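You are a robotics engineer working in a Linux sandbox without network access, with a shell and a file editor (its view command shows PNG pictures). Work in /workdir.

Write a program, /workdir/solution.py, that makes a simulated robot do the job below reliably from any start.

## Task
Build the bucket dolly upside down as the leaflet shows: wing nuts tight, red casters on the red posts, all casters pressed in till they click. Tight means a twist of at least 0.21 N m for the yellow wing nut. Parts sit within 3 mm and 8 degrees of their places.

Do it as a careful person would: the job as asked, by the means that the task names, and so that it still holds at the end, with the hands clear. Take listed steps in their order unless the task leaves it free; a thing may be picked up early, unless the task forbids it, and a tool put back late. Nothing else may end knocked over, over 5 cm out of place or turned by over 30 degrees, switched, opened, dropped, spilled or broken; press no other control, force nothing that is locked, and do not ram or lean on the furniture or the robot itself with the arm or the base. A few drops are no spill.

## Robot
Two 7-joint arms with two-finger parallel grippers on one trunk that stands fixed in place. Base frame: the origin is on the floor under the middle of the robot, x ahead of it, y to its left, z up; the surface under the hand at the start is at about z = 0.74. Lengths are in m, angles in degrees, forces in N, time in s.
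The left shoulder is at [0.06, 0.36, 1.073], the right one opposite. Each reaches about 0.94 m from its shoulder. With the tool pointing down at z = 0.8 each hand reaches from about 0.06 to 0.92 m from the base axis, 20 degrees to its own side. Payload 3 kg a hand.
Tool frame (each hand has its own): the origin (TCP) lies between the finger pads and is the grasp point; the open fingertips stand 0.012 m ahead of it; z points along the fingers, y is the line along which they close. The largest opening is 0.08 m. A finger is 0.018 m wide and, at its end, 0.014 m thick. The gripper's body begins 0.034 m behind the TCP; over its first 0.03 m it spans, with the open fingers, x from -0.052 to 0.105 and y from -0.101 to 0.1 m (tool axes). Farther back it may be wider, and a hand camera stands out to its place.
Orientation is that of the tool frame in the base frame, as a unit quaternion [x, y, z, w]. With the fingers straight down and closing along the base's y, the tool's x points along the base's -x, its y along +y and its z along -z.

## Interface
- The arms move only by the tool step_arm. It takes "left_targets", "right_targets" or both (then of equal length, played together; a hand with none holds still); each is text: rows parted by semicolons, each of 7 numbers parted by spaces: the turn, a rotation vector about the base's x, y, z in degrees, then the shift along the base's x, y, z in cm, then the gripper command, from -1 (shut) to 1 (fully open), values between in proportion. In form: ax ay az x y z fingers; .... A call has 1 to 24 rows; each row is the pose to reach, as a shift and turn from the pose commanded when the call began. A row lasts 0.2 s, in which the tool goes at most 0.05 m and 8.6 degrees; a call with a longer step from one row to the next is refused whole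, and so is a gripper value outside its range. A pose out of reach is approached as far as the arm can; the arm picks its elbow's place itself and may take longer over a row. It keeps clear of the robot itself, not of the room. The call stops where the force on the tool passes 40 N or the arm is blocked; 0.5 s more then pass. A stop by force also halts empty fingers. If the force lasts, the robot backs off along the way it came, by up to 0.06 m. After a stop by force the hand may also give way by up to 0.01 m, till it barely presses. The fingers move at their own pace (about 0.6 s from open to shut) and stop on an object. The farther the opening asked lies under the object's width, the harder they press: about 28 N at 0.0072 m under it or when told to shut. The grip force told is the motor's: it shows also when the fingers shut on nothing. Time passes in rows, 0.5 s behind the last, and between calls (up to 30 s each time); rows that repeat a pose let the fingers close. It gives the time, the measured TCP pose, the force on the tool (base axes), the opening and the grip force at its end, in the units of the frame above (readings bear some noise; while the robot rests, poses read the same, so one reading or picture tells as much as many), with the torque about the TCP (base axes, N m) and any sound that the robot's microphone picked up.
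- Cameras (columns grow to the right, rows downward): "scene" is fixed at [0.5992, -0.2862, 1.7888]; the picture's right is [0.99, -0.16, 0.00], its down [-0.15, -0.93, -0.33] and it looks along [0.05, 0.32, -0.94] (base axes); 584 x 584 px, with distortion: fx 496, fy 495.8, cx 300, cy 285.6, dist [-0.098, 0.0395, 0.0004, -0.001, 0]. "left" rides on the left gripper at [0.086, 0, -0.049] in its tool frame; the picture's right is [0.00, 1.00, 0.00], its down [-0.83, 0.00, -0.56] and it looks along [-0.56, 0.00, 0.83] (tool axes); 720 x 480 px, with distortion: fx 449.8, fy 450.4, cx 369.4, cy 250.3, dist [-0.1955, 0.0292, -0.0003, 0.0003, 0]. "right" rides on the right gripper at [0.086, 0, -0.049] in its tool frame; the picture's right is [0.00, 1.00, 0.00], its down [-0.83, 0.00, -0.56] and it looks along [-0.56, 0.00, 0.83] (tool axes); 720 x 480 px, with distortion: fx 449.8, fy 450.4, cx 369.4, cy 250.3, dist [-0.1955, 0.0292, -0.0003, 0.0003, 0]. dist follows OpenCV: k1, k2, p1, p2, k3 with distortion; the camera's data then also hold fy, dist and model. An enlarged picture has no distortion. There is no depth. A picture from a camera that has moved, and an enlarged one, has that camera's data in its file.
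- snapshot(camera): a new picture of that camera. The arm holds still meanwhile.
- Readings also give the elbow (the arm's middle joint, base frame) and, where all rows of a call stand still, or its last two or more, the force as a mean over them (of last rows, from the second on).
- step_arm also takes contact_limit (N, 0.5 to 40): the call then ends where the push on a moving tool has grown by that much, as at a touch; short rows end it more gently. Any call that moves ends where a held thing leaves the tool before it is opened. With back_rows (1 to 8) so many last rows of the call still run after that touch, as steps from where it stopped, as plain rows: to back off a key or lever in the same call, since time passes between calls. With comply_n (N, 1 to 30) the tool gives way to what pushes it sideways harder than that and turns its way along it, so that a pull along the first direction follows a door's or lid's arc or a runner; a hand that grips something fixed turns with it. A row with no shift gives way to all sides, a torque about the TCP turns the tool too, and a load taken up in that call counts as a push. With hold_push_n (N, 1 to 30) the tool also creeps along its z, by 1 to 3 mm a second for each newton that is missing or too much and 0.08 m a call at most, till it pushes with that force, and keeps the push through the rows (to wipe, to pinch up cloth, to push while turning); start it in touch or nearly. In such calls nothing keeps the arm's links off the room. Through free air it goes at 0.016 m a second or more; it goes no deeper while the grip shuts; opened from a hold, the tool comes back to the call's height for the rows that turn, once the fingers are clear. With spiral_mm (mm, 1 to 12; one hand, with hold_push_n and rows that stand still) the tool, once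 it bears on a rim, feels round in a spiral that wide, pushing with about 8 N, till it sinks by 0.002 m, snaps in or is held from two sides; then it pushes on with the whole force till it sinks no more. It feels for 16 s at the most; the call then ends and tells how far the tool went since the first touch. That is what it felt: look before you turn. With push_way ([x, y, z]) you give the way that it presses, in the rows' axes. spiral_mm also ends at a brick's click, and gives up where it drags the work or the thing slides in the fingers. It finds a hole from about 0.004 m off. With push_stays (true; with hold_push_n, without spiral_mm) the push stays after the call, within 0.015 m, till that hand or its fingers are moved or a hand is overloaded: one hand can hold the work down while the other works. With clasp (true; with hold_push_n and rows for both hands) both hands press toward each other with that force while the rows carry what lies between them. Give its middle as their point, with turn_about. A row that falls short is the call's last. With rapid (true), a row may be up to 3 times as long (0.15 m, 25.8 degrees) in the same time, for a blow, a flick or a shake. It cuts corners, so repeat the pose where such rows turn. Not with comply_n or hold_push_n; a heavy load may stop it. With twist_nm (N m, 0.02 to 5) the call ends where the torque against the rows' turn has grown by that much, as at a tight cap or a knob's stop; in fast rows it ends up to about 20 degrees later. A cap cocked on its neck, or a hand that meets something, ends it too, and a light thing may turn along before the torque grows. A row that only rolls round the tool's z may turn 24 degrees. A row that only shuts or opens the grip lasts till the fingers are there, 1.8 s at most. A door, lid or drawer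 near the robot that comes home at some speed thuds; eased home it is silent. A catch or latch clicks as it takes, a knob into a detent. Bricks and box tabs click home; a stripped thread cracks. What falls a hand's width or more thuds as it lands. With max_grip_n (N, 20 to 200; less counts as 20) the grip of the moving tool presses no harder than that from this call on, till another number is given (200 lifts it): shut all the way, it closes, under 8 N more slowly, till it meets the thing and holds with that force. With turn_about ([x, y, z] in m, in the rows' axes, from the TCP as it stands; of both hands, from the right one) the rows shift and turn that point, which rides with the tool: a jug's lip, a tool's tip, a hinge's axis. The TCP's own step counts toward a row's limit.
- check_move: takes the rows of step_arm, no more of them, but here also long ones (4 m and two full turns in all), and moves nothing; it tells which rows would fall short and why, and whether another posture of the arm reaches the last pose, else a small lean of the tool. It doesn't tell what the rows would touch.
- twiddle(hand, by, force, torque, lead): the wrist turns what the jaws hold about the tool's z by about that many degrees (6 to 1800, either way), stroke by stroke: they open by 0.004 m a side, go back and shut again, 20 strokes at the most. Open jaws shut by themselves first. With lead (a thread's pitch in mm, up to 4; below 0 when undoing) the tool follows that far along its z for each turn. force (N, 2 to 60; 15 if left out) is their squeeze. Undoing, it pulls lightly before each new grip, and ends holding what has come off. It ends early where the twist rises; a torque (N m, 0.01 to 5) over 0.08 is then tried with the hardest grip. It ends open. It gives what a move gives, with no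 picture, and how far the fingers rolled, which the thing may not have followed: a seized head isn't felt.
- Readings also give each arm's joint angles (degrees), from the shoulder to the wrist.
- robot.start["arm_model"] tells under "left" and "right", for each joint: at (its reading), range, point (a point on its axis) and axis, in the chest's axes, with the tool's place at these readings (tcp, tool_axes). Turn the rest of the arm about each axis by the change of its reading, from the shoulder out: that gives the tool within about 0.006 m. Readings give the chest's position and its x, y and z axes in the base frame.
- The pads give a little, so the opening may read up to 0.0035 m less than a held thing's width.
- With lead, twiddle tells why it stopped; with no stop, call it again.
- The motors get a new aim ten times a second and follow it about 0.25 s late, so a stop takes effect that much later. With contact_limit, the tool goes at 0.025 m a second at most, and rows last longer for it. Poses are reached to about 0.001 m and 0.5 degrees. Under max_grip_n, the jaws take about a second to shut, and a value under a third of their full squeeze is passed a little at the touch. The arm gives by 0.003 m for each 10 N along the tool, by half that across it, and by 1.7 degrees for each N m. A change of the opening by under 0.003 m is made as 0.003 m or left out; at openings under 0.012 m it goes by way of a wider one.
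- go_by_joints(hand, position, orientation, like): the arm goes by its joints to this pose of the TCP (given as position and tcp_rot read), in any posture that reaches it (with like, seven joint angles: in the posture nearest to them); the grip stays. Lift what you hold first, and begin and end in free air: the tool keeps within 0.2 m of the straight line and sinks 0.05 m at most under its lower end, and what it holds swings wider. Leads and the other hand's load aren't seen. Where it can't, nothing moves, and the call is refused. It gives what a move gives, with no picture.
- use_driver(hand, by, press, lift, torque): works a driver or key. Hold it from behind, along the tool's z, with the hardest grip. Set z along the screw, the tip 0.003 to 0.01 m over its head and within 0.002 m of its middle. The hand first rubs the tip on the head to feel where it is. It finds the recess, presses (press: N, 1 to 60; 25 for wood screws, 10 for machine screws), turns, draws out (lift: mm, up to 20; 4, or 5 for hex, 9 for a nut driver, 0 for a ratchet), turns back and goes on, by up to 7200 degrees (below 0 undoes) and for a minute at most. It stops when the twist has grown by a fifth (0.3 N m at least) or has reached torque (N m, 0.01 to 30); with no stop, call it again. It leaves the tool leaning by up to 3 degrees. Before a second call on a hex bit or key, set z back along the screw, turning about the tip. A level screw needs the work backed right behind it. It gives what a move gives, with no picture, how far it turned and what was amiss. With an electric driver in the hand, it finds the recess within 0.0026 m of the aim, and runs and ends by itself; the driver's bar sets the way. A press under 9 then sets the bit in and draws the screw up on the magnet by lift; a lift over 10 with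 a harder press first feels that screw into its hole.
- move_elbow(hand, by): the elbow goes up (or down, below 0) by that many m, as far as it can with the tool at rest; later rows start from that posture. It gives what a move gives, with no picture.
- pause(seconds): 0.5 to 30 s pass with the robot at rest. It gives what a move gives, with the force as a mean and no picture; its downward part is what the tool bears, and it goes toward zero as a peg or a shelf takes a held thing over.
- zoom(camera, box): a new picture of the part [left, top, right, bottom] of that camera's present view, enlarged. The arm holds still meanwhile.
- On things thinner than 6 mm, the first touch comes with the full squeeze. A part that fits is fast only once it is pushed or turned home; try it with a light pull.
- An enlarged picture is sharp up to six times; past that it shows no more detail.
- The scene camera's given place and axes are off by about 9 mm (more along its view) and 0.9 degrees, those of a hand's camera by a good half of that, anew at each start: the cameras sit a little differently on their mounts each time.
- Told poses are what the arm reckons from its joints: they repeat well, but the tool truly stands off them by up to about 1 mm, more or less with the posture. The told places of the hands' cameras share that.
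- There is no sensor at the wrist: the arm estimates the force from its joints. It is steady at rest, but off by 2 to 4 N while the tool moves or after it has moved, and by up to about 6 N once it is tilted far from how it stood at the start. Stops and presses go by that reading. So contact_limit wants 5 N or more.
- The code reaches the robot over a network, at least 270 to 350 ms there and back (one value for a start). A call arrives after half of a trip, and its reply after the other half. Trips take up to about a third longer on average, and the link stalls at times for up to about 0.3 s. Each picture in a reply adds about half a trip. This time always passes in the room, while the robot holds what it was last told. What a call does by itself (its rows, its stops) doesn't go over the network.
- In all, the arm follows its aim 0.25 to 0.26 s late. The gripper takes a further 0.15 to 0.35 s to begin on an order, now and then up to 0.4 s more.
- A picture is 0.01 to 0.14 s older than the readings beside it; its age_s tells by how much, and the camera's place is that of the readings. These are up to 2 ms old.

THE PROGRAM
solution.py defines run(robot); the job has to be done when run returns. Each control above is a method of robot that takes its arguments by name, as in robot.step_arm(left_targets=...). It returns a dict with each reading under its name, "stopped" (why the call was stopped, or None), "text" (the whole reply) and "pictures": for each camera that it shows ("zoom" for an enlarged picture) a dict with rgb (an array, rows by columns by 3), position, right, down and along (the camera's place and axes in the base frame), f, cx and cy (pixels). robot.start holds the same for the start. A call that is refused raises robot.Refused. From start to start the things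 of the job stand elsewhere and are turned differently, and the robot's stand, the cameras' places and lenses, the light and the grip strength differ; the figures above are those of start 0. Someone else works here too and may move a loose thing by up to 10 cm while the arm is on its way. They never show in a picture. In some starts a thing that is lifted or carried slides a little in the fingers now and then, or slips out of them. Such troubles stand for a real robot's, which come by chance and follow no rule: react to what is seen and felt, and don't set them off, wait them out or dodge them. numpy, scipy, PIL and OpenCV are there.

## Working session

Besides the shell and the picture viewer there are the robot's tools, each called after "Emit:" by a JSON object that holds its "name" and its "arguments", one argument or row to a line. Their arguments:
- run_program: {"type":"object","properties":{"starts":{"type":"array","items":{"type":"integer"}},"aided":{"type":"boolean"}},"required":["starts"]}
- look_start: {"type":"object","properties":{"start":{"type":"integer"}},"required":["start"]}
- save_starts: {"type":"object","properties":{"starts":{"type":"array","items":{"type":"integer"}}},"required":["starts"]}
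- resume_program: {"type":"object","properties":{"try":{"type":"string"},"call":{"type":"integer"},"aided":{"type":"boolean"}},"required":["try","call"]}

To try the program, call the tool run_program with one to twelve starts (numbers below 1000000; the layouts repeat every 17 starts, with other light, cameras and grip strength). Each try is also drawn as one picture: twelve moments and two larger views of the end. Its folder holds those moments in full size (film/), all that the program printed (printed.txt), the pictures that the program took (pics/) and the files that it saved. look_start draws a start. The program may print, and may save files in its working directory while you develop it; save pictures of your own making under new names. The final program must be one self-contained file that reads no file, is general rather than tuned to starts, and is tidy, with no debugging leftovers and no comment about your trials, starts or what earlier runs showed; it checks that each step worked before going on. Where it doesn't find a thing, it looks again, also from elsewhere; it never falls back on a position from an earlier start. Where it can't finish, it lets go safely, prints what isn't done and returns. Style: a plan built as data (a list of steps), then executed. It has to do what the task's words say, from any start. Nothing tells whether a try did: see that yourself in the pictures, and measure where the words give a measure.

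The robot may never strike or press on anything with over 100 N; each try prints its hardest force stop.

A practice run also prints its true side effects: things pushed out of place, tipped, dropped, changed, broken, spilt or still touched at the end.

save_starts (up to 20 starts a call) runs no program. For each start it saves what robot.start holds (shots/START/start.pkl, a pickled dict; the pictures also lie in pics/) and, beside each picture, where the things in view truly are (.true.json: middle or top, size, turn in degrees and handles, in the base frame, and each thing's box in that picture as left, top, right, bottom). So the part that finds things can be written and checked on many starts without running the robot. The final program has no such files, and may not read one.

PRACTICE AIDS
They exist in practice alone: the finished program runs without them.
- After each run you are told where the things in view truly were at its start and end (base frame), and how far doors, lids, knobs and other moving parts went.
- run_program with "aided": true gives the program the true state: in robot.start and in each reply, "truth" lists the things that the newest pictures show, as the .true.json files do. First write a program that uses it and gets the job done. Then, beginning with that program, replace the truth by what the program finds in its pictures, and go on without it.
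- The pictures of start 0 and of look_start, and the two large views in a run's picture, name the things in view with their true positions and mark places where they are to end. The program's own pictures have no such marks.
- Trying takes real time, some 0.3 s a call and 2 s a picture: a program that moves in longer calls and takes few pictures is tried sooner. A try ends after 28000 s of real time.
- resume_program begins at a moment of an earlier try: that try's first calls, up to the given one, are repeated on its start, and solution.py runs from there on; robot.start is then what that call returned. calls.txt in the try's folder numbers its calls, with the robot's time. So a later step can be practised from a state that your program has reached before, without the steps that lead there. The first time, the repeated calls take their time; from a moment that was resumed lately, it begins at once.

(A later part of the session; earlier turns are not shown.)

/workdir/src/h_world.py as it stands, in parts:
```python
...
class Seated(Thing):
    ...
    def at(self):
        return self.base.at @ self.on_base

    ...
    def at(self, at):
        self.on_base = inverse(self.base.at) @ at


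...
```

```bash
cd /workdir && awk '/^== set the wing/{p=1} /^== tighten/{p=0} p' runs/041_start258/log.txt | grep -v "snapshot\|zoom\|go_b\|TEXT" | sed "s/; the commanded pose.*  p /  p /; s/joints.*//; s/stopped in row \([0-9]*\) (.* hand):/STOP\1/" | cut -c1-210 | sed -n 1,150p
```

```text
== set the wing nuts on the studs [call 57, t 165, real 325, cpu 59, mb 353]
  pick nut c2.8 w30/39 l (0.705,0.070,0.764) lean 0@114 tw -21 bend 42 sl 92 part [704.9, 69.8, 744.0] yaw 179.9 tilt 0.1 [1s]
  pick nut c2.8 w30/39 l (0.705,0.070,0.764) lean 0@114 tw -21 bend 42 sl 92 part [704.9, 69.8, 744.0] yaw 179.9 tilt 0.1 [0s]
  review socket t:0.96 socket:0.98 socket:0.98 socket:0.93 nut:0.94 | base [691.5, -147.4, 739.8] yaw 177.1 tilt 0.0 [1s]
  seen nut q 0.94 [705.8, 68.1, 743.8] yaw 179.8 tilt 0.2  hand yaw -90.3
  pick nut c1.4 w30/39 l (0.706,0.068,0.764) lean 0@-166 tw -21 bend 43 sl 90 part [705.8, 68.1, 743.8] yaw 179.8 tilt 0.2 [0s]
    #61 step l 7 {'contact_limit': 8.0}   p [0.7055, 0.068, 0.7642] yaw -89.8 F [-0.9, -0.2, 0.7] Tz 0.04 w 0.0389
    shut w 0.0292 F [-0.7, -0.4, 1.2]
  grasped w 0.0292 f 39.1 
  place wing nut 3 c0.7 l (0.643,-0.116,0.801) lean 0@-107 tw -9 bend 52 sl 52 t0 [1s]
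  held q 0.88 turn [-0.6, -1.0, -0.1] shift [0.1, 0.2, -0.4]  
  review base:0.77 | base [691.2, -148.1, 739.7] yaw 177.2 tilt 0.0 [0s]
    #68 step l 3 {'contact_limit': 8.0}   p [0.6426, -0.1171, 0.8079] yaw -92.8 F [1.0, -1.1, -2.5] Tz 0.11 w 0.0292
  review base:0.76 nut:0.90 | base [691.5, -147.7, 739.9] yaw 177.1 tilt 0.0 [2s]
  seen nut q 0.90 [642.9, -116.9, 787.8] yaw 176.7 tilt 0.3  hand yaw -92.9
  sits wing nut 3 True [-0.2, 0.7, 6.3] yaw -0.4 tilt 0.3
== set the wing nuts on the studs [call 71, t 193, real 376, cpu 66, mb 353]
  pick nut c17.2 w4/13 l (0.718,0.234,0.767) lean 27@-53 tw -74 bend 20 sl 161 part [728.9, 214.0, 758.7] yaw 150.5 tilt 113.7 [10s]
  pick nut c17.2 w4/13 l (0.718,0.234,0.767) lean 27@-53 tw -74 bend 20 sl 161 part [728.9, 214.0, 758.7] yaw 150.5 tilt 113.7 [1s]
  review base:0.50 socket t:0.71 socket:0.92 socket:0.79 socket:0.78 socket:0.85 nut:0.91 nut:0.13 | base [691.0, -148.6, 740.1] yaw 176.7 tilt 0.0 [3s]
  seek nut 1 [[723.0, 246.0, 756.0, 111]] [1s]
  TROUBLE the nut isn't where it was
== get clear [call 73, t 209, real 420, cpu 82, mb 353]
== find the parts [call 75, t 217, real 425, cpu 82, mb 353]
  seek nut 1 [[726.0, 227.0, 759.0, 110]] [3s]
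== set the wing nuts on the studs [call 81, t 224, real 463, cpu 97, mb 384]
  pick nut c10.3 w30/39 l (0.725,0.234,0.761) lean 20@50 tw -41 bend 30 sl 139 part [726.9, 236.7, 740.0] yaw 139.8 tilt 0.2 [8s]
  pick nut c10.3 w30/39 l (0.725,0.234,0.761) lean 20@50 tw -41 bend 30 sl 139 part [726.9, 236.7, 740.0] yaw 139.8 tilt 0.2 [0s]
  review socket t:0.72 nut:0.95 nut:0.36 | base [691.3, -146.9, 739.4] yaw 177.1 tilt 0.0 [0s]
  seen nut q 0.95 [727.8, 235.3, 740.0] yaw 140.0 tilt 0.3  hand yaw -130.4
  pick nut c8.3 w30/39 l (0.726,0.233,0.759) lean 20@50 tw -41 bend 30 sl 138 part [727.8, 235.3, 740.0] yaw 140.0 tilt 0.3 [0s]
    #86 step l 7 {'contact_limit': 8.0}   p [0.7259, 0.2336, 0.7599] yaw -129.8 F [-0.3, 0.1, 2.0] Tz -0.02 w 0.0392
    shut w 0.0 F [-0.6, 0.0, 1.7]
  TROUBLE the nut isn't in the fingers as meant
== get clear [call 87, t 260, real 499, cpu 106, mb 384]
    shut w 0.0 F [-0.6, 0.0, 1.7]
== find the parts [call 89, t 262, real 501, cpu 106, mb 384]
  seek nut 2 [[795.0, 231.0, 746.0, 0], [790.0, 220.0, 758.0, 127]] [4s]
== set the wing nuts on the studs [call 95, t 269, real 528, cpu 120, mb 400]
  pick nut c3.8 w16/25 l (0.726,0.237,0.761) lean 10@-42 tw 4 bend 25 sl 146 part [727.8, 235.3, 740.0] yaw 140.0 tilt 0.3 [1s]
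  pick nut c3.8 w16/25 l (0.726,0.237,0.761) lean 10@-42 tw 4 bend 25 sl 146 part [727.8, 235.3, 740.0] yaw 140.0 tilt 0.3 [0s]
  review base:0.73 socket t:0.71 socket:0.98 socket:0.83 socket:0.89 nut:0.01 nut:0.65 nut:0.23 | base [692.8, -152.3, 739.2] yaw 176.7 tilt 0.0 [3s]
  seek nut 1 [[785.0, 236.0, 756.0, 89]] [1s]
  TROUBLE the nut isn't where it was
== get clear [call 98, t 291, real 554, cpu 126, mb 400]
== find the parts [call 100, t 299, real 560, cpu 126, mb 400]
  seek nut 1 [] [4s]
== set the wing nuts on the studs [call 105, t 303, real 585, cpu 140, mb 400]
  pick nut c19.1 w16/23 l (0.787,0.226,0.765) lean 27@-54 tw -70 bend 25 sl 102 part [789.7, 215.3, 761.6] yaw 129.0 tilt 130.3 [10s]
  pick nut c19.1 w16/23 l (0.787,0.226,0.765) lean 27@-54 tw -70 bend 25 sl 102 part [789.7, 215.3, 761.6] yaw 129.0 tilt 130.3 [1s]
  review base:0.55 socket t:0.70 socket:0.81 socket:0.85 socket:0.74 socket:0.85 red cast:0.00 nut:0.91 nut:0.23 | base [692.2, -148.8, 739.9] yaw 177.2 tilt 0.0 [4s]
  seek nut 1 [] [1s]
  TROUBLE the nut isn't where it was
== get clear [call 108, t 334, real 624, cpu 156, mb 400]
== find the parts [call 110, t 342, real 629, cpu 156, mb 400]
  seek nut 2 [[584.0, 132.0, 750.0, 0]] [5s]
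== set the wing nuts on the studs [call 115, t 346, real 655, cpu 170, mb 418]
  pick nut c1.8 w16/25 l (0.795,0.231,0.757) lean 0@-34 tw -6 bend 48 sl 52 part [795.0, 230.8, 740.1] yaw 119.2 tilt 0.1 [1s]
  pick nut c1.8 w16/25 l (0.795,0.231,0.757) lean 0@-34 tw -6 bend 48 sl 52 part [795.0, 230.8, 740.1] yaw 119.2 tilt 0.1 [0s]
  review socket t:0.68 socket:0.85 nut:0.93 | base [691.3, -147.0, 739.3] yaw 177.1 tilt 0.0 [0s]
  seen nut q 0.93 [796.4, 229.6, 740.1] yaw 119.2 tilt 0.1  hand yaw -60.7
  pick nut c0.5 w16/25 l (0.797,0.228,0.757) lean 10@120 tw 0 bend 62 sl 27 part [796.4, 229.6, 740.1] yaw 119.2 tilt 0.1 [0s]
    #120 step l 7 {'contact_limit': 8.0}   p [0.7965, 0.2289, 0.7575] yaw -61.1 F [0.2, -0.6, 0.9] Tz -0.05 w 0.0252
    shut w 0.0152 F [0.3, -0.7, 0.8]
  grasped w 0.0152 f 38.7 
  place wing nut 3 c1.1 l (0.643,-0.117,0.798) lean 10@117 tw 24 bend 71 sl 18 t0 [1s]
  held q 0.89 turn [0.0, -0.6, 0.3] shift [0.2, 0.2, 0.2]  
  review base:0.73 | base [692.1, -147.4, 739.7] yaw 177.1 tilt 0.0 [2s]
    #125 step l 4 {}   p [0.6445, -0.1182, 0.8219] yaw -62.6 F [-3.3, 1.3, 11.7] Tz -0.08 w 0.0152
    #126 step l 1 {}   p [0.6446, -0.1184, 0.8216] yaw -62.7 F [-5.8, 3.2, 24.0] Tz -0.08 w 0.0152
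    #127 step l 4 {'contact_limit': 8.0} STOP3 the force on the tool changed by as much as was asked  p [0.6447, -0.1184, 0.822] yaw -62.6 F [-0.5, 0.4, 4.9] Tz -0.05 w 0.0152
    #128 step l 3 {'hold_push_n': 8, 'spiral_mm': 4, 'push_way': [0, 0, -1]}   p [0.6456, -0.1181, 0.8219] yaw -63.5 F [3.0, 0.4, 8.2] Tz 0.06 w 0.0152
  TROUBLE the nut doesn't go into its place
== get clear [call 128, t 406, real 741, cpu 177, mb 418]
    shut w 0.0152 F [3.2, 0.5, 7.6]
== set the wing nuts on the studs [call 130, t 409, real 746, cpu 177, mb 418]
  place wing nut 3 c0.7 l (0.643,-0.118,0.798) lean 11@87 tw -2 bend 65 sl 27 t0 [1s]
  held q 0.87 turn [-0.3, 1.1, -0.1] shift [0.3, 0.1, -0.1]  
  review base:0.72 | base [692.2, -147.7, 739.7] yaw 176.7 tilt 0.0 [1s]
    #133 step l 4 {}   p [0.6441, -0.1178, 0.8219] yaw -93.2 F [-2.8, 1.8, 11.1] Tz 0.0 w 0.0152
    #134 step l 1 {}   p [0.644, -0.118, 0.8216] yaw -93.2 F [-5.2, 3.5, 21.9] Tz 0.04 w 0.0152
    #135 step l 4 {'contact_limit': 8.0} STOP3 the force on the tool changed by as much as was asked  p [0.6435, -0.118, 0.8206] yaw -92.8 F [-1.6, 1.3, 3.8] Tz -0.07 w 0.0152
    #136 step l 3 {'hold_push_n': 8, 'spiral_mm': 4, 'push_way': [0, 0, -1]}   p [0.6437, -0.1179, 0.8203] yaw -93.8 F [3.4, 1.7, 7.7] Tz -0.05 w 0.0152
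  TROUBLE the nut doesn't go into its place
== get clear [call 136, t 436, real 804, cpu 180, mb 418]
    shut w 0.0152 F [2.8, 1.7, 7.8]
== set the wing nuts on the studs [call 138, t 438, real 809, cpu 180, mb 418]
  place wing nut 3 c0.8 l (0.643,-0.117,0.798) lean 9@58 tw -30 bend 56 sl 45 t0 [1s]
  held q 0.88 turn [-0.6, 10.6, -0.5] shift [2.0, 0.1, -1.2]  
  review base:0.73 | base [691.8, -146.8, 739.8] yaw 176.4 tilt 0.0 [1s]
  place wing nut 3 c0.3 l (0.643,-0.115,0.797) lean 1@-159 tw -41 bend 53 sl 49 t0 [0s]
    #141 step l 5 {}   p [0.6424, -0.1156, 0.8208] yaw -124.1 F [-2.4, 2.7, 9.7] Tz 0.04 w 0.0152
    #142 step l 1 {}   p [0.6435, -0.1161, 0.8203] yaw -123.5 F [-7.4, 5.2, 22.4] Tz 0.03 w 0.0152
    #143 step l 4 {'contact_limit': 8.0} STOP2 the force on the tool changed by as much as was asked  p [0.644, -0.116, 0.8208] yaw -123.5 F [-1.2, 1.7, 3.6] Tz -0.04 w 0.0152
    #144 step l 3 {'hold_push_n': 8, 'spiral_mm': 4, 'push_way': [0, 0, -1]}   p [0.6435, -0.1162, 0.8199] yaw -124.1 F [2.1, 2.2, 8.8] Tz -0.01 w 0.0152
  TROUBLE the nut doesn't go into its place
== get clear [call 144, t 465, real 865, cpu 184, mb 418]
    shut w 0.0152 F [1.8, 1.2, 8.5]
== find the parts [call 146, t 468, real 870, cpu 184, mb 418]
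  place a free spot c3.4 l (0.700,-0.081,0.792) lean 1@-156 tw -42 bend 59 sl 24 t0 [9s]
  held q 0.90 turn [0.2, -0.0, -0.1] shift [-0.1, -0.0, 0.1]  
  review base:0.64 | base [696.3, -142.9, 739.5] yaw 173.7 tilt 0.0 [2s]
    #150 step l 1 {'contact_limit': 6}   p [0.6996, -0.0794, 0.7928] yaw -120.1 F [-0.1, 0.6, 3.3] Tz 0.09 w 0.0152
  review base:0.71 caster t:0.63 nut:0.88 | base [696.4, -142.6, 739.8] yaw 173.8 tilt 0.0 [3s]
  seen nut q 0.88 [700.5, -79.4, 776.0] yaw 60.5 tilt 0.3  hand yaw -120.1
  seek nut 2 [] [4s]
== set the wing nuts on the studs [call 159, t 499, real 944, cpu 213, mb 432]
  pick nut c4.6 w30/39 r (0.584,0.132,0.768) lean 0@170 tw -70 bend 45 sl 81 part [583.6, 132.0, 744.0] yaw 67.6 tilt 0.4 [1s]
  pick nut c4.6 w30/39 r (0.584,0.132,0.768) lean 0@170 tw -70 bend 45 sl 81 part [583.6, 132.0, 744.0] yaw 67.6 tilt 0.4 [0s]
  review socket:0.95 socket:0.96 socket:0.94 socket:0.93 nut:0.92 | base [695.8, -141.8, 739.3] yaw 173.9 tilt 0.0 [0s]
  seen nut q 0.92 [583.3, 131.7, 743.6] yaw 66.5 tilt 0.5  hand yaw 157.6
  pick nut c2.9 w30/39 r (0.583,0.132,0.768) lean 0@168 tw -69 bend 45 sl 81 part [583.3, 131.7, 743.6] yaw 66.5 tilt 0.5 [0s]
    #164 step r 7 {'contact_limit': 8.0}   p [0.5837, 0.1314, 0.768] yaw 156.5 F [-0.7, -0.8, -0.3] Tz 0.04 w 0.0389
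    shut w 0.0292 F [-0.7, -0.7, -0.3]
  grasped w 0.0292 f 38.9 
  place wing nut 3 c1.0 r (0.649,-0.108,0.805) lean 0@-91 tw -91 bend 36 sl 163 t0 [1s]
  held q 0.81 turn [0.2, 0.7, -0.0] shift [-0.0, 0.0, -0.3]  
  review base:0.78 socket:0.81 socket:0.85 | base [695.6, -142.3, 739.1] yaw 173.7 tilt 0.0 [1s]
    #169 step r 4 {}   p [0.6497, -0.1074, 0.828] yaw 158.6 F [-5.5, -2.0, 15.4] Tz -0.01 w 0.0292
    #170 step r 1 {}   p [0.6496, -0.1072, 0.8276] yaw 159.0 F [-6.3, -1.4, 25.0] Tz -0.05 w 0.0292
    #171 step r 4 {'contact_limit': 8.0} STOP4 the force on the tool changed by as much as was asked  p [0.6499, -0.108, 0.8215] yaw 158.6 F [1.3, 0.1, 2.3] Tz 0.05 w 0.0292
    #172 step r 2 {'contact_limit': 8.0} STOP2 the force on the tool changed by as much as was asked  p [0.6499, -0.1081, 0.8213] yaw 158.6 F [-0.1, 0.2, 1.8] Tz 0.09 w 0.0292
    #173 step r 3 {'hold_push_n': 8, 'spiral_mm': 4, 'push_way': [0, 0, -1]}   p [0.649, -0.109, 0.821] yaw 158.9 F [-0.4, 2.2, 7.3] Tz -0.09 w 0.0292
  TROUBLE the nut doesn't go into its place
== get clear [call 173, t 560, real 1045, cpu 219, mb 432]
    shut w 0.0292 F [-0.3, 2.0, 7.1]
== set the wing nuts on the studs [call 175, t 563, real 1050, cpu 219, mb 432]
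  place wing nut 3 c0.6 r (0.649,-0.108,0.805) lean 1@81 tw -2 bend 36 sl 165 t0 [1s]
  held q 0.86 turn [-3.6, -16.3, 0.8] shift [-3.9, 0.8, -5.4]  
  review base:0.69 | base [694.7, -138.2, 739.0] yaw 175.2 tilt 0.0 [1s]
  place wing nut 3 c0.9 r (0.647,-0.104,0.800) lean 16@-82 tw 1 bend 46 sl 143 t0 [0s]
  held q 0.89 turn [-0.4, -0.3, -0.1] shift [0.0, 0.1, -0.0]  
  review base:0.76 | base [694.2, -138.4, 738.7] yaw 175.1 tilt 0.0 [2s]
    #180 step r 4 {}   p [0.6467, -0.1036, 0.8226] yaw 85.7 F [-3.4, -1.5, 15.9] Tz 0.21 w 0.0292
    #181 step r 1 {}   p [0.6468, -0.1034, 0.8226] yaw 85.7 F [-8.5, -4.3, 28.1] Tz 0.21 w 0.0292
    #182 step r 4 {'contact_limit': 8.0} STOP3 the force on the tool changed by as much as was asked  p [0.6479, -0.1025, 0.8226] yaw 85.7 F [0.3, -0.5, 4.4] Tz 0.1 w 0.0292
    #183 step r 3 {'hold_push_n': 8, 'spiral_mm': 4, 'push_way': [0, 0, -1]}   p [0.6478, -0.1037, 0.8227] yaw 84.5 F [1.2, 2.7, 7.4] Tz 0.07 w 0.0292
  TROUBLE the nut doesn't go into its place
== get clear [call 183, t 597, real 1127, cpu 226, mb 432]
    shut w 0.0292 F [0.8, 1.1, 7.8]
== set the wing nuts on the studs [call 185, t 599, real 1133, cpu 226, mb 432]
  place wing nut 1 c0.9 r (0.689,-0.195,0.799) lean 16@-81 tw -5 bend 44 sl 141 t0 [1s]
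  held q 0.89 turn [-0.4, 3.1, 0.3] shift [0.8, 0.1, -0.1]  
  review base:0.72 | base [695.1, -138.0, 738.7] yaw 174.5 tilt 0.0 [1s]
  place wing nut 1 c0.2 r (0.689,-0.195,0.799) lean 13@-77 tw -8 bend 41 sl 147 t0 [0s]
    #190 step r 3 {'contact_limit': 8.0}   p [0.6894, -0.1943, 0.8059] yaw 85.8 F [2.0, 1.6, -1.4] Tz -0.03 w 0.0292
  review base:0.80 nut:0.81 | base [695.0, -138.5, 738.8] yaw 174.5 tilt 0.0 [1s]
  seen nut q 0.81 [689.4, -196.0, 786.7] yaw -5.4 tilt 0.2  hand yaw 85.9
  sits wing nut 1 True [0.1, -0.3, 6.3] yaw -179.9 tilt 0.2
== set the wing nuts on the studs [call 193, t 612, real 1155, cpu 230, mb 432]
```

```bash
cd /workdir && python - <<'EOF'
import gzip,pickle,glob,os,numpy as np
for f in sorted(glob.glob('runs/041_start258/st/*.gz'),key=lambda f:int(os.path.basename(f)[:-3])):
    s=pickle.load(gzip.open(f)); n=s['n']
    if 57<=n<=240: print(n,[b[0] for b in s['built']],[(at[:3,3]*1e3).round().tolist() for k,at in s['loose'] if k=='nut'], s['base'][:2,3].round(4), round(float(np.degrees(np.arctan2(s['base'][1,0],s['base'][0,0]))),1))
EOF
sed -n 108,158p src/h_world.py; sed -n '/def fit_in_seat/,/def note_seated/p' src/h_world.py; grep -n "def way_cost" -A14 src/i_plan.py; grep -n "SEEN\b.*=\|SURE\b.*=" src/*.py | head -3; grep -B3 -A3 "fell short\|held up" runs/041_start2{49,54}/log.txt | cut -c19-220
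```

```text
57 ['the brace'] [[727.0, 236.0, 740.0], [705.0, 70.0, 744.0], [729.0, 214.0, 759.0]] [ 0.6915 -0.1474] 177.1
71 ['the brace', 'wing nut 3'] [[727.0, 236.0, 740.0], [729.0, 214.0, 759.0]] [ 0.6915 -0.1477] 177.1
73 ['the brace', 'wing nut 3'] [[728.0, 234.0, 740.0], [720.0, 252.0, 758.0]] [ 0.691  -0.1486] 176.7
75 ['the brace', 'wing nut 3'] [[728.0, 234.0, 740.0], [720.0, 252.0, 758.0]] [ 0.691  -0.1486] 176.7
81 ['the brace', 'wing nut 3'] [[727.0, 237.0, 740.0], [731.0, 224.0, 761.0]] [ 0.6913 -0.1469] 177.1
87 ['the brace', 'wing nut 3'] [[728.0, 235.0, 740.0], [731.0, 224.0, 761.0]] [ 0.6913 -0.1469] 177.1
89 ['the brace', 'wing nut 3'] [[728.0, 235.0, 740.0], [731.0, 224.0, 761.0]] [ 0.6913 -0.1469] 177.1
95 ['the brace'] [[728.0, 235.0, 740.0], [795.0, 231.0, 740.0], [790.0, 216.0, 761.0]] [ 0.6913 -0.1469] 177.1
98 ['the brace'] [[797.0, 230.0, 740.0], [790.0, 216.0, 761.0], [780.0, 240.0, 756.0]] [ 0.6928 -0.1523] 176.7
100 ['the brace'] [[797.0, 230.0, 740.0], [790.0, 216.0, 761.0], [780.0, 240.0, 756.0]] [ 0.6928 -0.1523] 176.7
105 ['the brace'] [[797.0, 230.0, 740.0], [790.0, 215.0, 762.0]] [ 0.6913 -0.1469] 177.1
108 ['the brace'] [[797.0, 229.0, 740.0]] [ 0.6922 -0.1488] 177.2
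110 ['the brace'] [[797.0, 229.0, 740.0]] [ 0.6922 -0.1488] 177.2
115 ['the brace'] [[795.0, 231.0, 740.0], [584.0, 132.0, 744.0]] [ 0.6913 -0.147 ] 177.1
128 ['the brace'] [[584.0, 132.0, 744.0]] [ 0.6921 -0.1474] 177.1
130 ['the brace'] [[584.0, 132.0, 744.0]] [ 0.6921 -0.1474] 177.1
136 ['the brace'] [[584.0, 132.0, 744.0]] [ 0.6922 -0.1477] 176.7
138 ['the brace'] [[584.0, 132.0, 744.0]] [ 0.6922 -0.1477] 176.7
144 ['the brace'] [[584.0, 132.0, 744.0]] [ 0.6918 -0.1468] 176.4
146 ['the brace'] [[584.0, 132.0, 744.0]] [ 0.6918 -0.1468] 176.4
159 ['the brace'] [[584.0, 132.0, 744.0]] [ 0.6958 -0.1418] 173.9
173 ['the brace'] [] [ 0.6956 -0.1423] 173.7
175 ['the brace'] [] [ 0.6956 -0.1423] 173.7
183 ['the brace'] [] [ 0.6942 -0.1384] 175.1
185 ['the brace'] [] [ 0.6942 -0.1384] 175.1
193 ['the brace', 'wing nut 1'] [] [ 0.695  -0.1385] 174.5
213 ['the brace', 'wing nut 1', 'wing nut 3'] [[699.0, -76.0, 776.0]] [ 0.6949 -0.1384] 174.5
229 ['the brace', 'wing nut 1', 'wing nut 3', 'wing nut 2'] [] [ 0.6953 -0.1367] 174.9


def overlap(a, b):
    return any(np.mean(one.shape.depth(apply(inverse(one.at) @ other.at, evenly(other.shape.points, 80))) > -MM) > 0.2
               or length(one.core - other.core) < 0.012 for one, other in ((a, b), (b, a)))


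class World:
    def __init__(self):
        self.base = None
        self.trays, self.loose, self.phantoms = [], [], []
        self.built = {}
        self.table = self.bulky = self.ground = None

    def parts(self):
        return self.loose + list(self.built.values())

    def things(self):
        return [self.base] + self.trays + self.parts()

    def missing(self, kind):
        return KINDS[kind].count - sum(part.kind == kind for part in self.parts())

    def open_seats(self, kind):
        return [seat for seat in SEATS if seat.kind == kind and seat not in self.built
                and (seat not in BENEATH or BENEATH[seat] in self.built)]

    def forget(self, part):
        if part in self.loose:
            self.loose.remove(part)
        for seat in [seat for seat, seated in self.built.items() if seated is part]:
            del self.built[seat]

    def floor_at(self, point):
        return max(thing.floor_under(point) for thing in [self.base] + self.trays)

    def heights(self, without=()):
        """The height of everything but the given things, cell by cell."""
        heights = self.ground.copy()
        for thing in self.things():
            if thing not in without:
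                thing.stamp(heights)
        return heights

    def cups(self):
        return [(seat, tray) for tray in self.trays if tray.kind == "caster tray" for seat in CUP_SEATS]

    def holders(self):
        """The cups and fitted sockets that take a caster's stem, with the thing that each is on."""
        return self.cups() + [(seat, self.base) for seat in self.open_seats("red caster") + self.open_seats("grey caster")]

    def fit_in_seat(self, seat, view):
        """How well a part in the seat fits the picture, whichever way it is turned, and its pose."""
        shape, home = SHAPES[seat.kind], self.base.at @ seat.at
        starts = [home @ shift(z=height) @ spin(Z, angle) for angle in seat.turns for height in {0, seat.rests_at}]
        starts = sorted(starts, key=lambda at: -match_quality(shape, at, view, 1.5))[:3]
        fitted = [fit(shape, at, [view], COARSE[3:], spread((1, 1, 15), 1)) for at in starts]
        return max(((likeness(shape, at, view), at) for at in fitted), key=lambda pair: pair[0])

    def look_in_seat(self, seat, view, hand=()):
        """Notes a part in an open seat if the picture shows one there."""
        shape = SHAPES[seat.kind]
        self.block_view(view, apply(self.base.at @ seat.at, shape.core), shape.radius, hand)
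        quality, at = self.fit_in_seat(seat, view)
        if quality > SEEN and self.sits(seat, at):
            self.built[seat] = Seated(seat.kind, at, self.base)

    def note_seated(self, part):
174:    def way_cost(arm, tools):
175-        """A small cost for getting to these poses, so that a choice once made is kept."""
176-        far = np.linalg.norm(tools[..., :3, 3] - arm.pose[:3, 3], axis=-1)
177-        turned = np.sum(tools[..., :3, :3] * arm.pose[:3, :3], axis=(-2, -1))
178-        return 0.6 * ramp(far, 0.1, 0.6) + 0.6 * ramp(turned, 2.99, 2.93) + 0.6 * ramp(far, 0.075, 0.1)
179-
180-    def free_spots(self, relief):
181-        """Flat places on the table, the roomiest first; none near the base while it may yet be moved."""
182-        world = self.world
183-        low = cv2.erode(relief.tight, ROOM.disc(0.012))
184-        flat = (relief.broad - low < 1.5 * MM) & (distance_inside(world.table) > 0.04) & (world.bulky == 0)
185-        points = ROOM.points(TABLE)[::5, ::5].reshape(-1, 3)
186-        points = points[flat[ROOM.cells(points)] & (np.linalg.norm(points - world.base.core, axis=1) < 0.55)]
187-        points = points[[self.remoteness(point) < 0.81 for point in points]]
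188-        points[:, 2] = [world.floor_at(point) for point in points]
src/h_world.py:7:SEEN, SURE = 0.42, 0.62
log.txt-  seen nut q 0.91 [739.7, -74.0, 781.4] yaw -99.6 tilt 0.2  hand yaw -124.2
log.txt-    #236 step l 4 {'contact_limit': 8.0}   p [0.7378, -0.0727, 0.8051] yaw -99.7 F [-0.3, -0.5, -1.2] Tz -0.07 w 0.0377
log.txt-      TEXT time_s: 580.2 | left_position: [0.7378, -0.0727, 0.8051] | left_tcp_rot: [0.764, 0.645, 0.002, -0.002] | left_ft_force: [-0.3, -0.5, -1.2] | left_ft_torque: [0.05, -0.07, -0.07] | lef
log.txt:  TROUBLE the left arm fell short
log.txt-== get clear [call 236, t 580, real 1078, cpu 103, mb 329]
log.txt-== find the parts [call 238, t 583, real 1080, cpu 103, mb 329]
log.txt-    #240 go_b l 1 {'hand': 'left', 'like': [0.0, 14.0, 0.0, 108.0, 0.0, 58.0, -45.0]}   p [0.6805, 0.3593, 1.0301] yaw -45.2 F [-1.2, -2.0, -1.7] Tz -0.08 w 0.0377 J [0.6, 14.3, -0.6, 105.9, 0.2

log.txt-    #157 step l 16 {'twist_nm': 0.3, 'hold_push_n': 21.0} stopped in row 3 (left hand): the torque grew by the amount asked; the commanded pose is now the measured one  p [0.7275, -0.093, 0.8019
log.txt-    #158 step l 5 {'twist_nm': 0.5, 'hold_push_n': 21.0}   p [0.7287, -0.0942, 0.8015] yaw -52.0 F [-4.0, 2.1, 16.5] Tz 0.07 w 0.0145
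log.txt-      TEXT time_s: 413.0 | left_position: [0.7287, -0.0942, 0.8015] | left_tcp_rot: [0.438, 0.899, -0.004, 0.011] | left_ft_force: [-4.0, 2.1, 16.5] | left_ft_torque: [0.11, 0.06, 0.07] | left_w
log.txt:  TROUBLE the left arm fell short
log.txt-== get clear [call 158, t 413, real 747, cpu 98, mb 354]
log.txt:  TROUBLE the left hand was held up
log.txt-== find the parts [call 160, t 417, real 752, cpu 98, mb 354]
log.txt-    #162 go_b l 1 {'hand': 'left', 'like': [0.0, 14.0, 0.0, 108.0, 0.0, 58.0, -45.0]}   p [0.6805, 0.3598, 1.0298] yaw -45.2 F [1.3, -0.9, 0.4] Tz -0.02 w 0.0235 J [1.6, 14.4, -1.7, 105.8, 0.5, 
log.txt-    #164 snapshot {'camera': 'scene'}
```

```bash
cd /workdir && awk '/^== set the wing nuts on the studs \[call 193/{p=1} /^== tighten/{p=0} p' runs/041_start258/log.txt | grep -v "snapshot\|zoom\|go_b\|TEXT" | sed "s/; the commanded pose.*  p /  p /; s/joints.*//; s/stopped in row \([0-9]*\) (.* hand):/STOP\1/" | cut -c1-170 | head -50; grep -n "def choose_place" -A50 src/i_plan.py
```

```text
== set the wing nuts on the studs [call 193, t 612, real 1155, cpu 230, mb 432]
  seek nut 2 [] [4s]
  seek nut 2 [] [6s]
  review base:0.75 socket t:0.52 caster t:0.69 socket:0.86 socket:0.89 socket:0.87 red cast:0.68 | base [695.0, -138.5, 738.7] yaw 174.5 tilt 0.0 [4s]
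  sits wing nut 3 True [0.1, -0.1, 6.4] yaw -9.1 tilt 0.1
  found in seat wing nut 3 [50.3, -29.1, 48.0] yaw -9.1 tilt 0.1
  seek nut 1 [] [2s]
  review base:0.78 socket t:0.54 caster t:0.64 socket:0.80 socket:0.88 socket:0.82 socket:0.87 | base [694.9, -138.4, 738.6] yaw 174.5 tilt 0.0 [2s]
  seek nut 1 [[699.0, -76.0, 782.0, 0]] [2s]
== set the wing nuts on the studs [call 213, t 660, real 1250, cpu 263, mb 458]
  pick nut c1.4 w16/25 r (0.699,-0.076,0.793) lean 0@-22 tw 7 bend 43 sl 104 part [698.6, -75.7, 775.8] yaw 62.4 tilt 0.1 [0s]
  pick nut c1.4 w16/25 r (0.699,-0.076,0.793) lean 0@-22 tw 7 bend 43 sl 104 part [698.6, -75.7, 775.8] yaw 62.4 tilt 0.1 [0s]
  review base:0.86 socket t:0.63 socket:0.86 socket:0.86 socket:0.82 nut:0.71 | base [694.8, -138.2, 738.7] yaw 174.5 tilt 0.0 [2s]
  seen nut q 0.71 [699.1, -75.1, 775.7] yaw 61.3 tilt 0.2  hand yaw 62.4
  pick nut c0.0 w16/25 r (0.699,-0.075,0.793) lean 0@-145 tw 8 bend 43 sl 102 part [699.1, -75.1, 775.7] yaw 61.3 tilt 0.2 [0s]
    #217 step r 7 {'contact_limit': 8.0}   p [0.6993, -0.0757, 0.7928] yaw 61.5 F [-1.2, 0.0, 1.5] Tz 0.08 w 0.0255
    shut w 0.0152 F [-1.2, 0.0, 1.6]
  grasped w 0.0152 f 38.7 
  place wing nut 2 c0.1 r (0.748,-0.114,0.797) lean 0@-100 tw 10 bend 48 sl 73 t0 [0s]
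  held q 0.67 turn [-1.5, 5.0, 0.4] shift [1.4, 0.3, -0.5]  
  review base:0.84 | base [695.0, -138.3, 738.6] yaw 174.6 tilt 0.0 [0s]
  place wing nut 2 c0.0 r (0.748,-0.114,0.797) lean 5@38 tw 8 bend 40 sl 90 t0 [0s]
    #224 step r 3 {'contact_limit': 8.0} STOP3 the force on the tool changed by as much as was asked  p [0.7478, -0.1146, 0.8103] yaw 54.8 F [-0.4, 0.6, 1.1] Tz 0.17 w 0.
    #225 step r 2 {'contact_limit': 8.0} STOP2 the force on the tool changed by as much as was asked  p [0.7484, -0.1139, 0.8103] yaw 54.8 F [0.3, -0.2, 0.0] Tz -0.09 w 0
    #226 step r 3 {'hold_push_n': 8, 'spiral_mm': 4, 'push_way': [0, 0, -1]}   p [0.7472, -0.113, 0.8046] yaw 55.1 F [-2.9, -3.4, 9.4] Tz 0.08 w 0.0152
  review base:0.85 socket t:0.61 socket:0.90 socket:0.86 socket:0.76 socket:0.85 nut:0.68 | base [695.3, -136.7, 738.5] yaw 174.9 tilt 0.0 [2s]
  seek nut 1 [[748.0, -112.0, 793.0, 0]] [0s]
  seen nut q 0.68 [748.0, -112.0, 786.8] yaw -128.5 tilt 0.2  hand yaw 55.2
  sits wing nut 2 True [-0.1, -0.3, 6.7] yaw 56.6 tilt 0.2
333:    def choose_place(self, load, finish):
334-        """Where the held part goes next (to its seat only with finish), and the tool's pose for the part to end there."""
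335-        world, relief = self.world, Relief(self.world.heights())
336-        seats = [seat for seat in world.open_seats(load.kind) if finish and self.vacant(world.base.at @ seat.at)]
337-        for with_relays, limit in ((False, GOOD_ENOUGH), (True, np.inf)):
338-            targets, values, _ = self.outlook(load.kind, with_relays, held=True)
339-            barred = [t.seat.kind == load.kind and t.seat not in seats for t in targets]
340-            place = self.best_place(load, relief, targets, np.where(barred, np.inf, values))
341-            if place.cost < limit:
342-                return place
343-        return self.makeshift_place(load, relief)
344-
345-    def makeshift_place(self, load, relief):
346-        """A roomy spot for a part that can't be stood squarely: a caster as it hangs, others as upright as may be."""
347-        tips = not load.kind.endswith("caster")
348-        rests = [tool @ load.within[:3, :3] for tool in [load.arm.pose[:3, :3]] + TIPPINGS * tips]
349-        poses = self.floor_places(load.kind, relief, rests)
350-        crowding = sum(ramp(cv2.dilate(relief.broad, ROOM.disc(radius)) - relief.tight, 2 * MM, height)
351-                       for radius, height in ((0.022, 5 * MM), (0.036, 8 * MM), (0.06, 0.05)))
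352-        crowding += 2 * ramp(distance_inside(self.world.table), 0.1, 0.04) + 3 * (relief.tight > TABLE + DECK / 2)
353-        values = np.array([15 * abs(self.remoteness(at[:3, 3]) - 0.63) + 1.5 * crowding[ROOM.cells(at[:3, 3])]
354-                           + tips * (tilt(at) - min(map(tilt, rests))) / 3 for at in poses])
355-        places = [self.best_place(load, relief, [Target(floor, None, at) for at in poses], values + extra)
356-                  for floor, extra in ((OPEN_FLOOR, 0), (LAST_RESORT, 5))]
357-        return self.feasible(places, f"no place takes the {load.kind} as it is held")
358-
359-    def lowest(self, load, place):
360-        """How far above its end the part is when it comes to rest or the fingers run out of room."""
361-        seat = place.target.seat
362-        heights = np.arange(seat.rests_at + 0.5 * MM, seat.let_go_at, MM)
363-        tools = np.array([shift(z=height) @ place.tool for height in heights])
364-        relief = Relief(self.world.heights())
365-        room = np.minimum(relief.finger_room(tools, load.width)[0], relief.body_room(load.arm, tools) + 5 * MM * (seat is not LAST_RESORT))
366-        return min(heights[room > MM], default=seat.let_go_at)
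367-
368-    def choose_handle(self, move):
369-        """The arm and the grasp on a post with which to draw the base along."""
370-        base = self.world.base
371-        relief = Relief(self.world.heights([base, *(self.world.built.get(seat) for seat in SOCKET_SEATS)]))
372-        tools, width = base.at @ np.array([grasp.at for grasp in POST_GRASPS]), POST_GRASPS[0].width
373-        lever = np.linalg.norm(np.cross(tools[:, :3, 3] - base.core, unit(move))[:, 2:], axis=1)
374-        pushing = (tools[:, :3, 3] - base.core) @ move < 0
375-        picks = []
376-        for arm in self.arms:
377-            costs = 20 * lever + 3 * pushing + np.where(arm.reaches(shift(*move) @ tools, 2), 0, np.inf)
378-            cost, k = self.cheapest(arm, base, relief, tools, width, costs)
379-            picks.append(Pick(cost, arm, base, tools[k], width + 3 * FINGER_SLACK, width))
380-        return self.feasible(picks, "no post is within reach")
381-
382-    def choose_touch(self, caster):
383-        """The arm and the pose at which its shut fingertips bear on top of a caster's wheel."""
```

```bash
cd /workdir; ls; wc -l src/*.py solution.py; cat dev/build.sh
```

```text
dev
log.txt
pics
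runs
shots
solution.py
src
start0
   104 src/a_geom.py
   135 src/b_shape.py
   169 src/c_parts.py
    94 src/d_view.py
   129 src/e_fit.py
   150 src/f_search.py
   221 src/g_arm.py
   364 src/h_world.py
   468 src/i_plan.py
   601 src/j_job.py
  2435 solution.py
  4870 total
#!/bin/bash
# usage: build.sh [RESUME state] [STOP step prefix] [max troubles] [verbose]
cd /workdir; (cat src/[a-j]_*.py; echo; echo "RESUME, STOP, MAX_TROUBLES, VERBOSE = '$1', '$2', ${3:-4}, ${4:-0}"; echo "SKIP = [k for k in '$SKIP'.split(',') if k]"; cat dev/wrap.py) > solution.py; OMP_NUM_THREADS=1 python -c "import solution" && echo built
```

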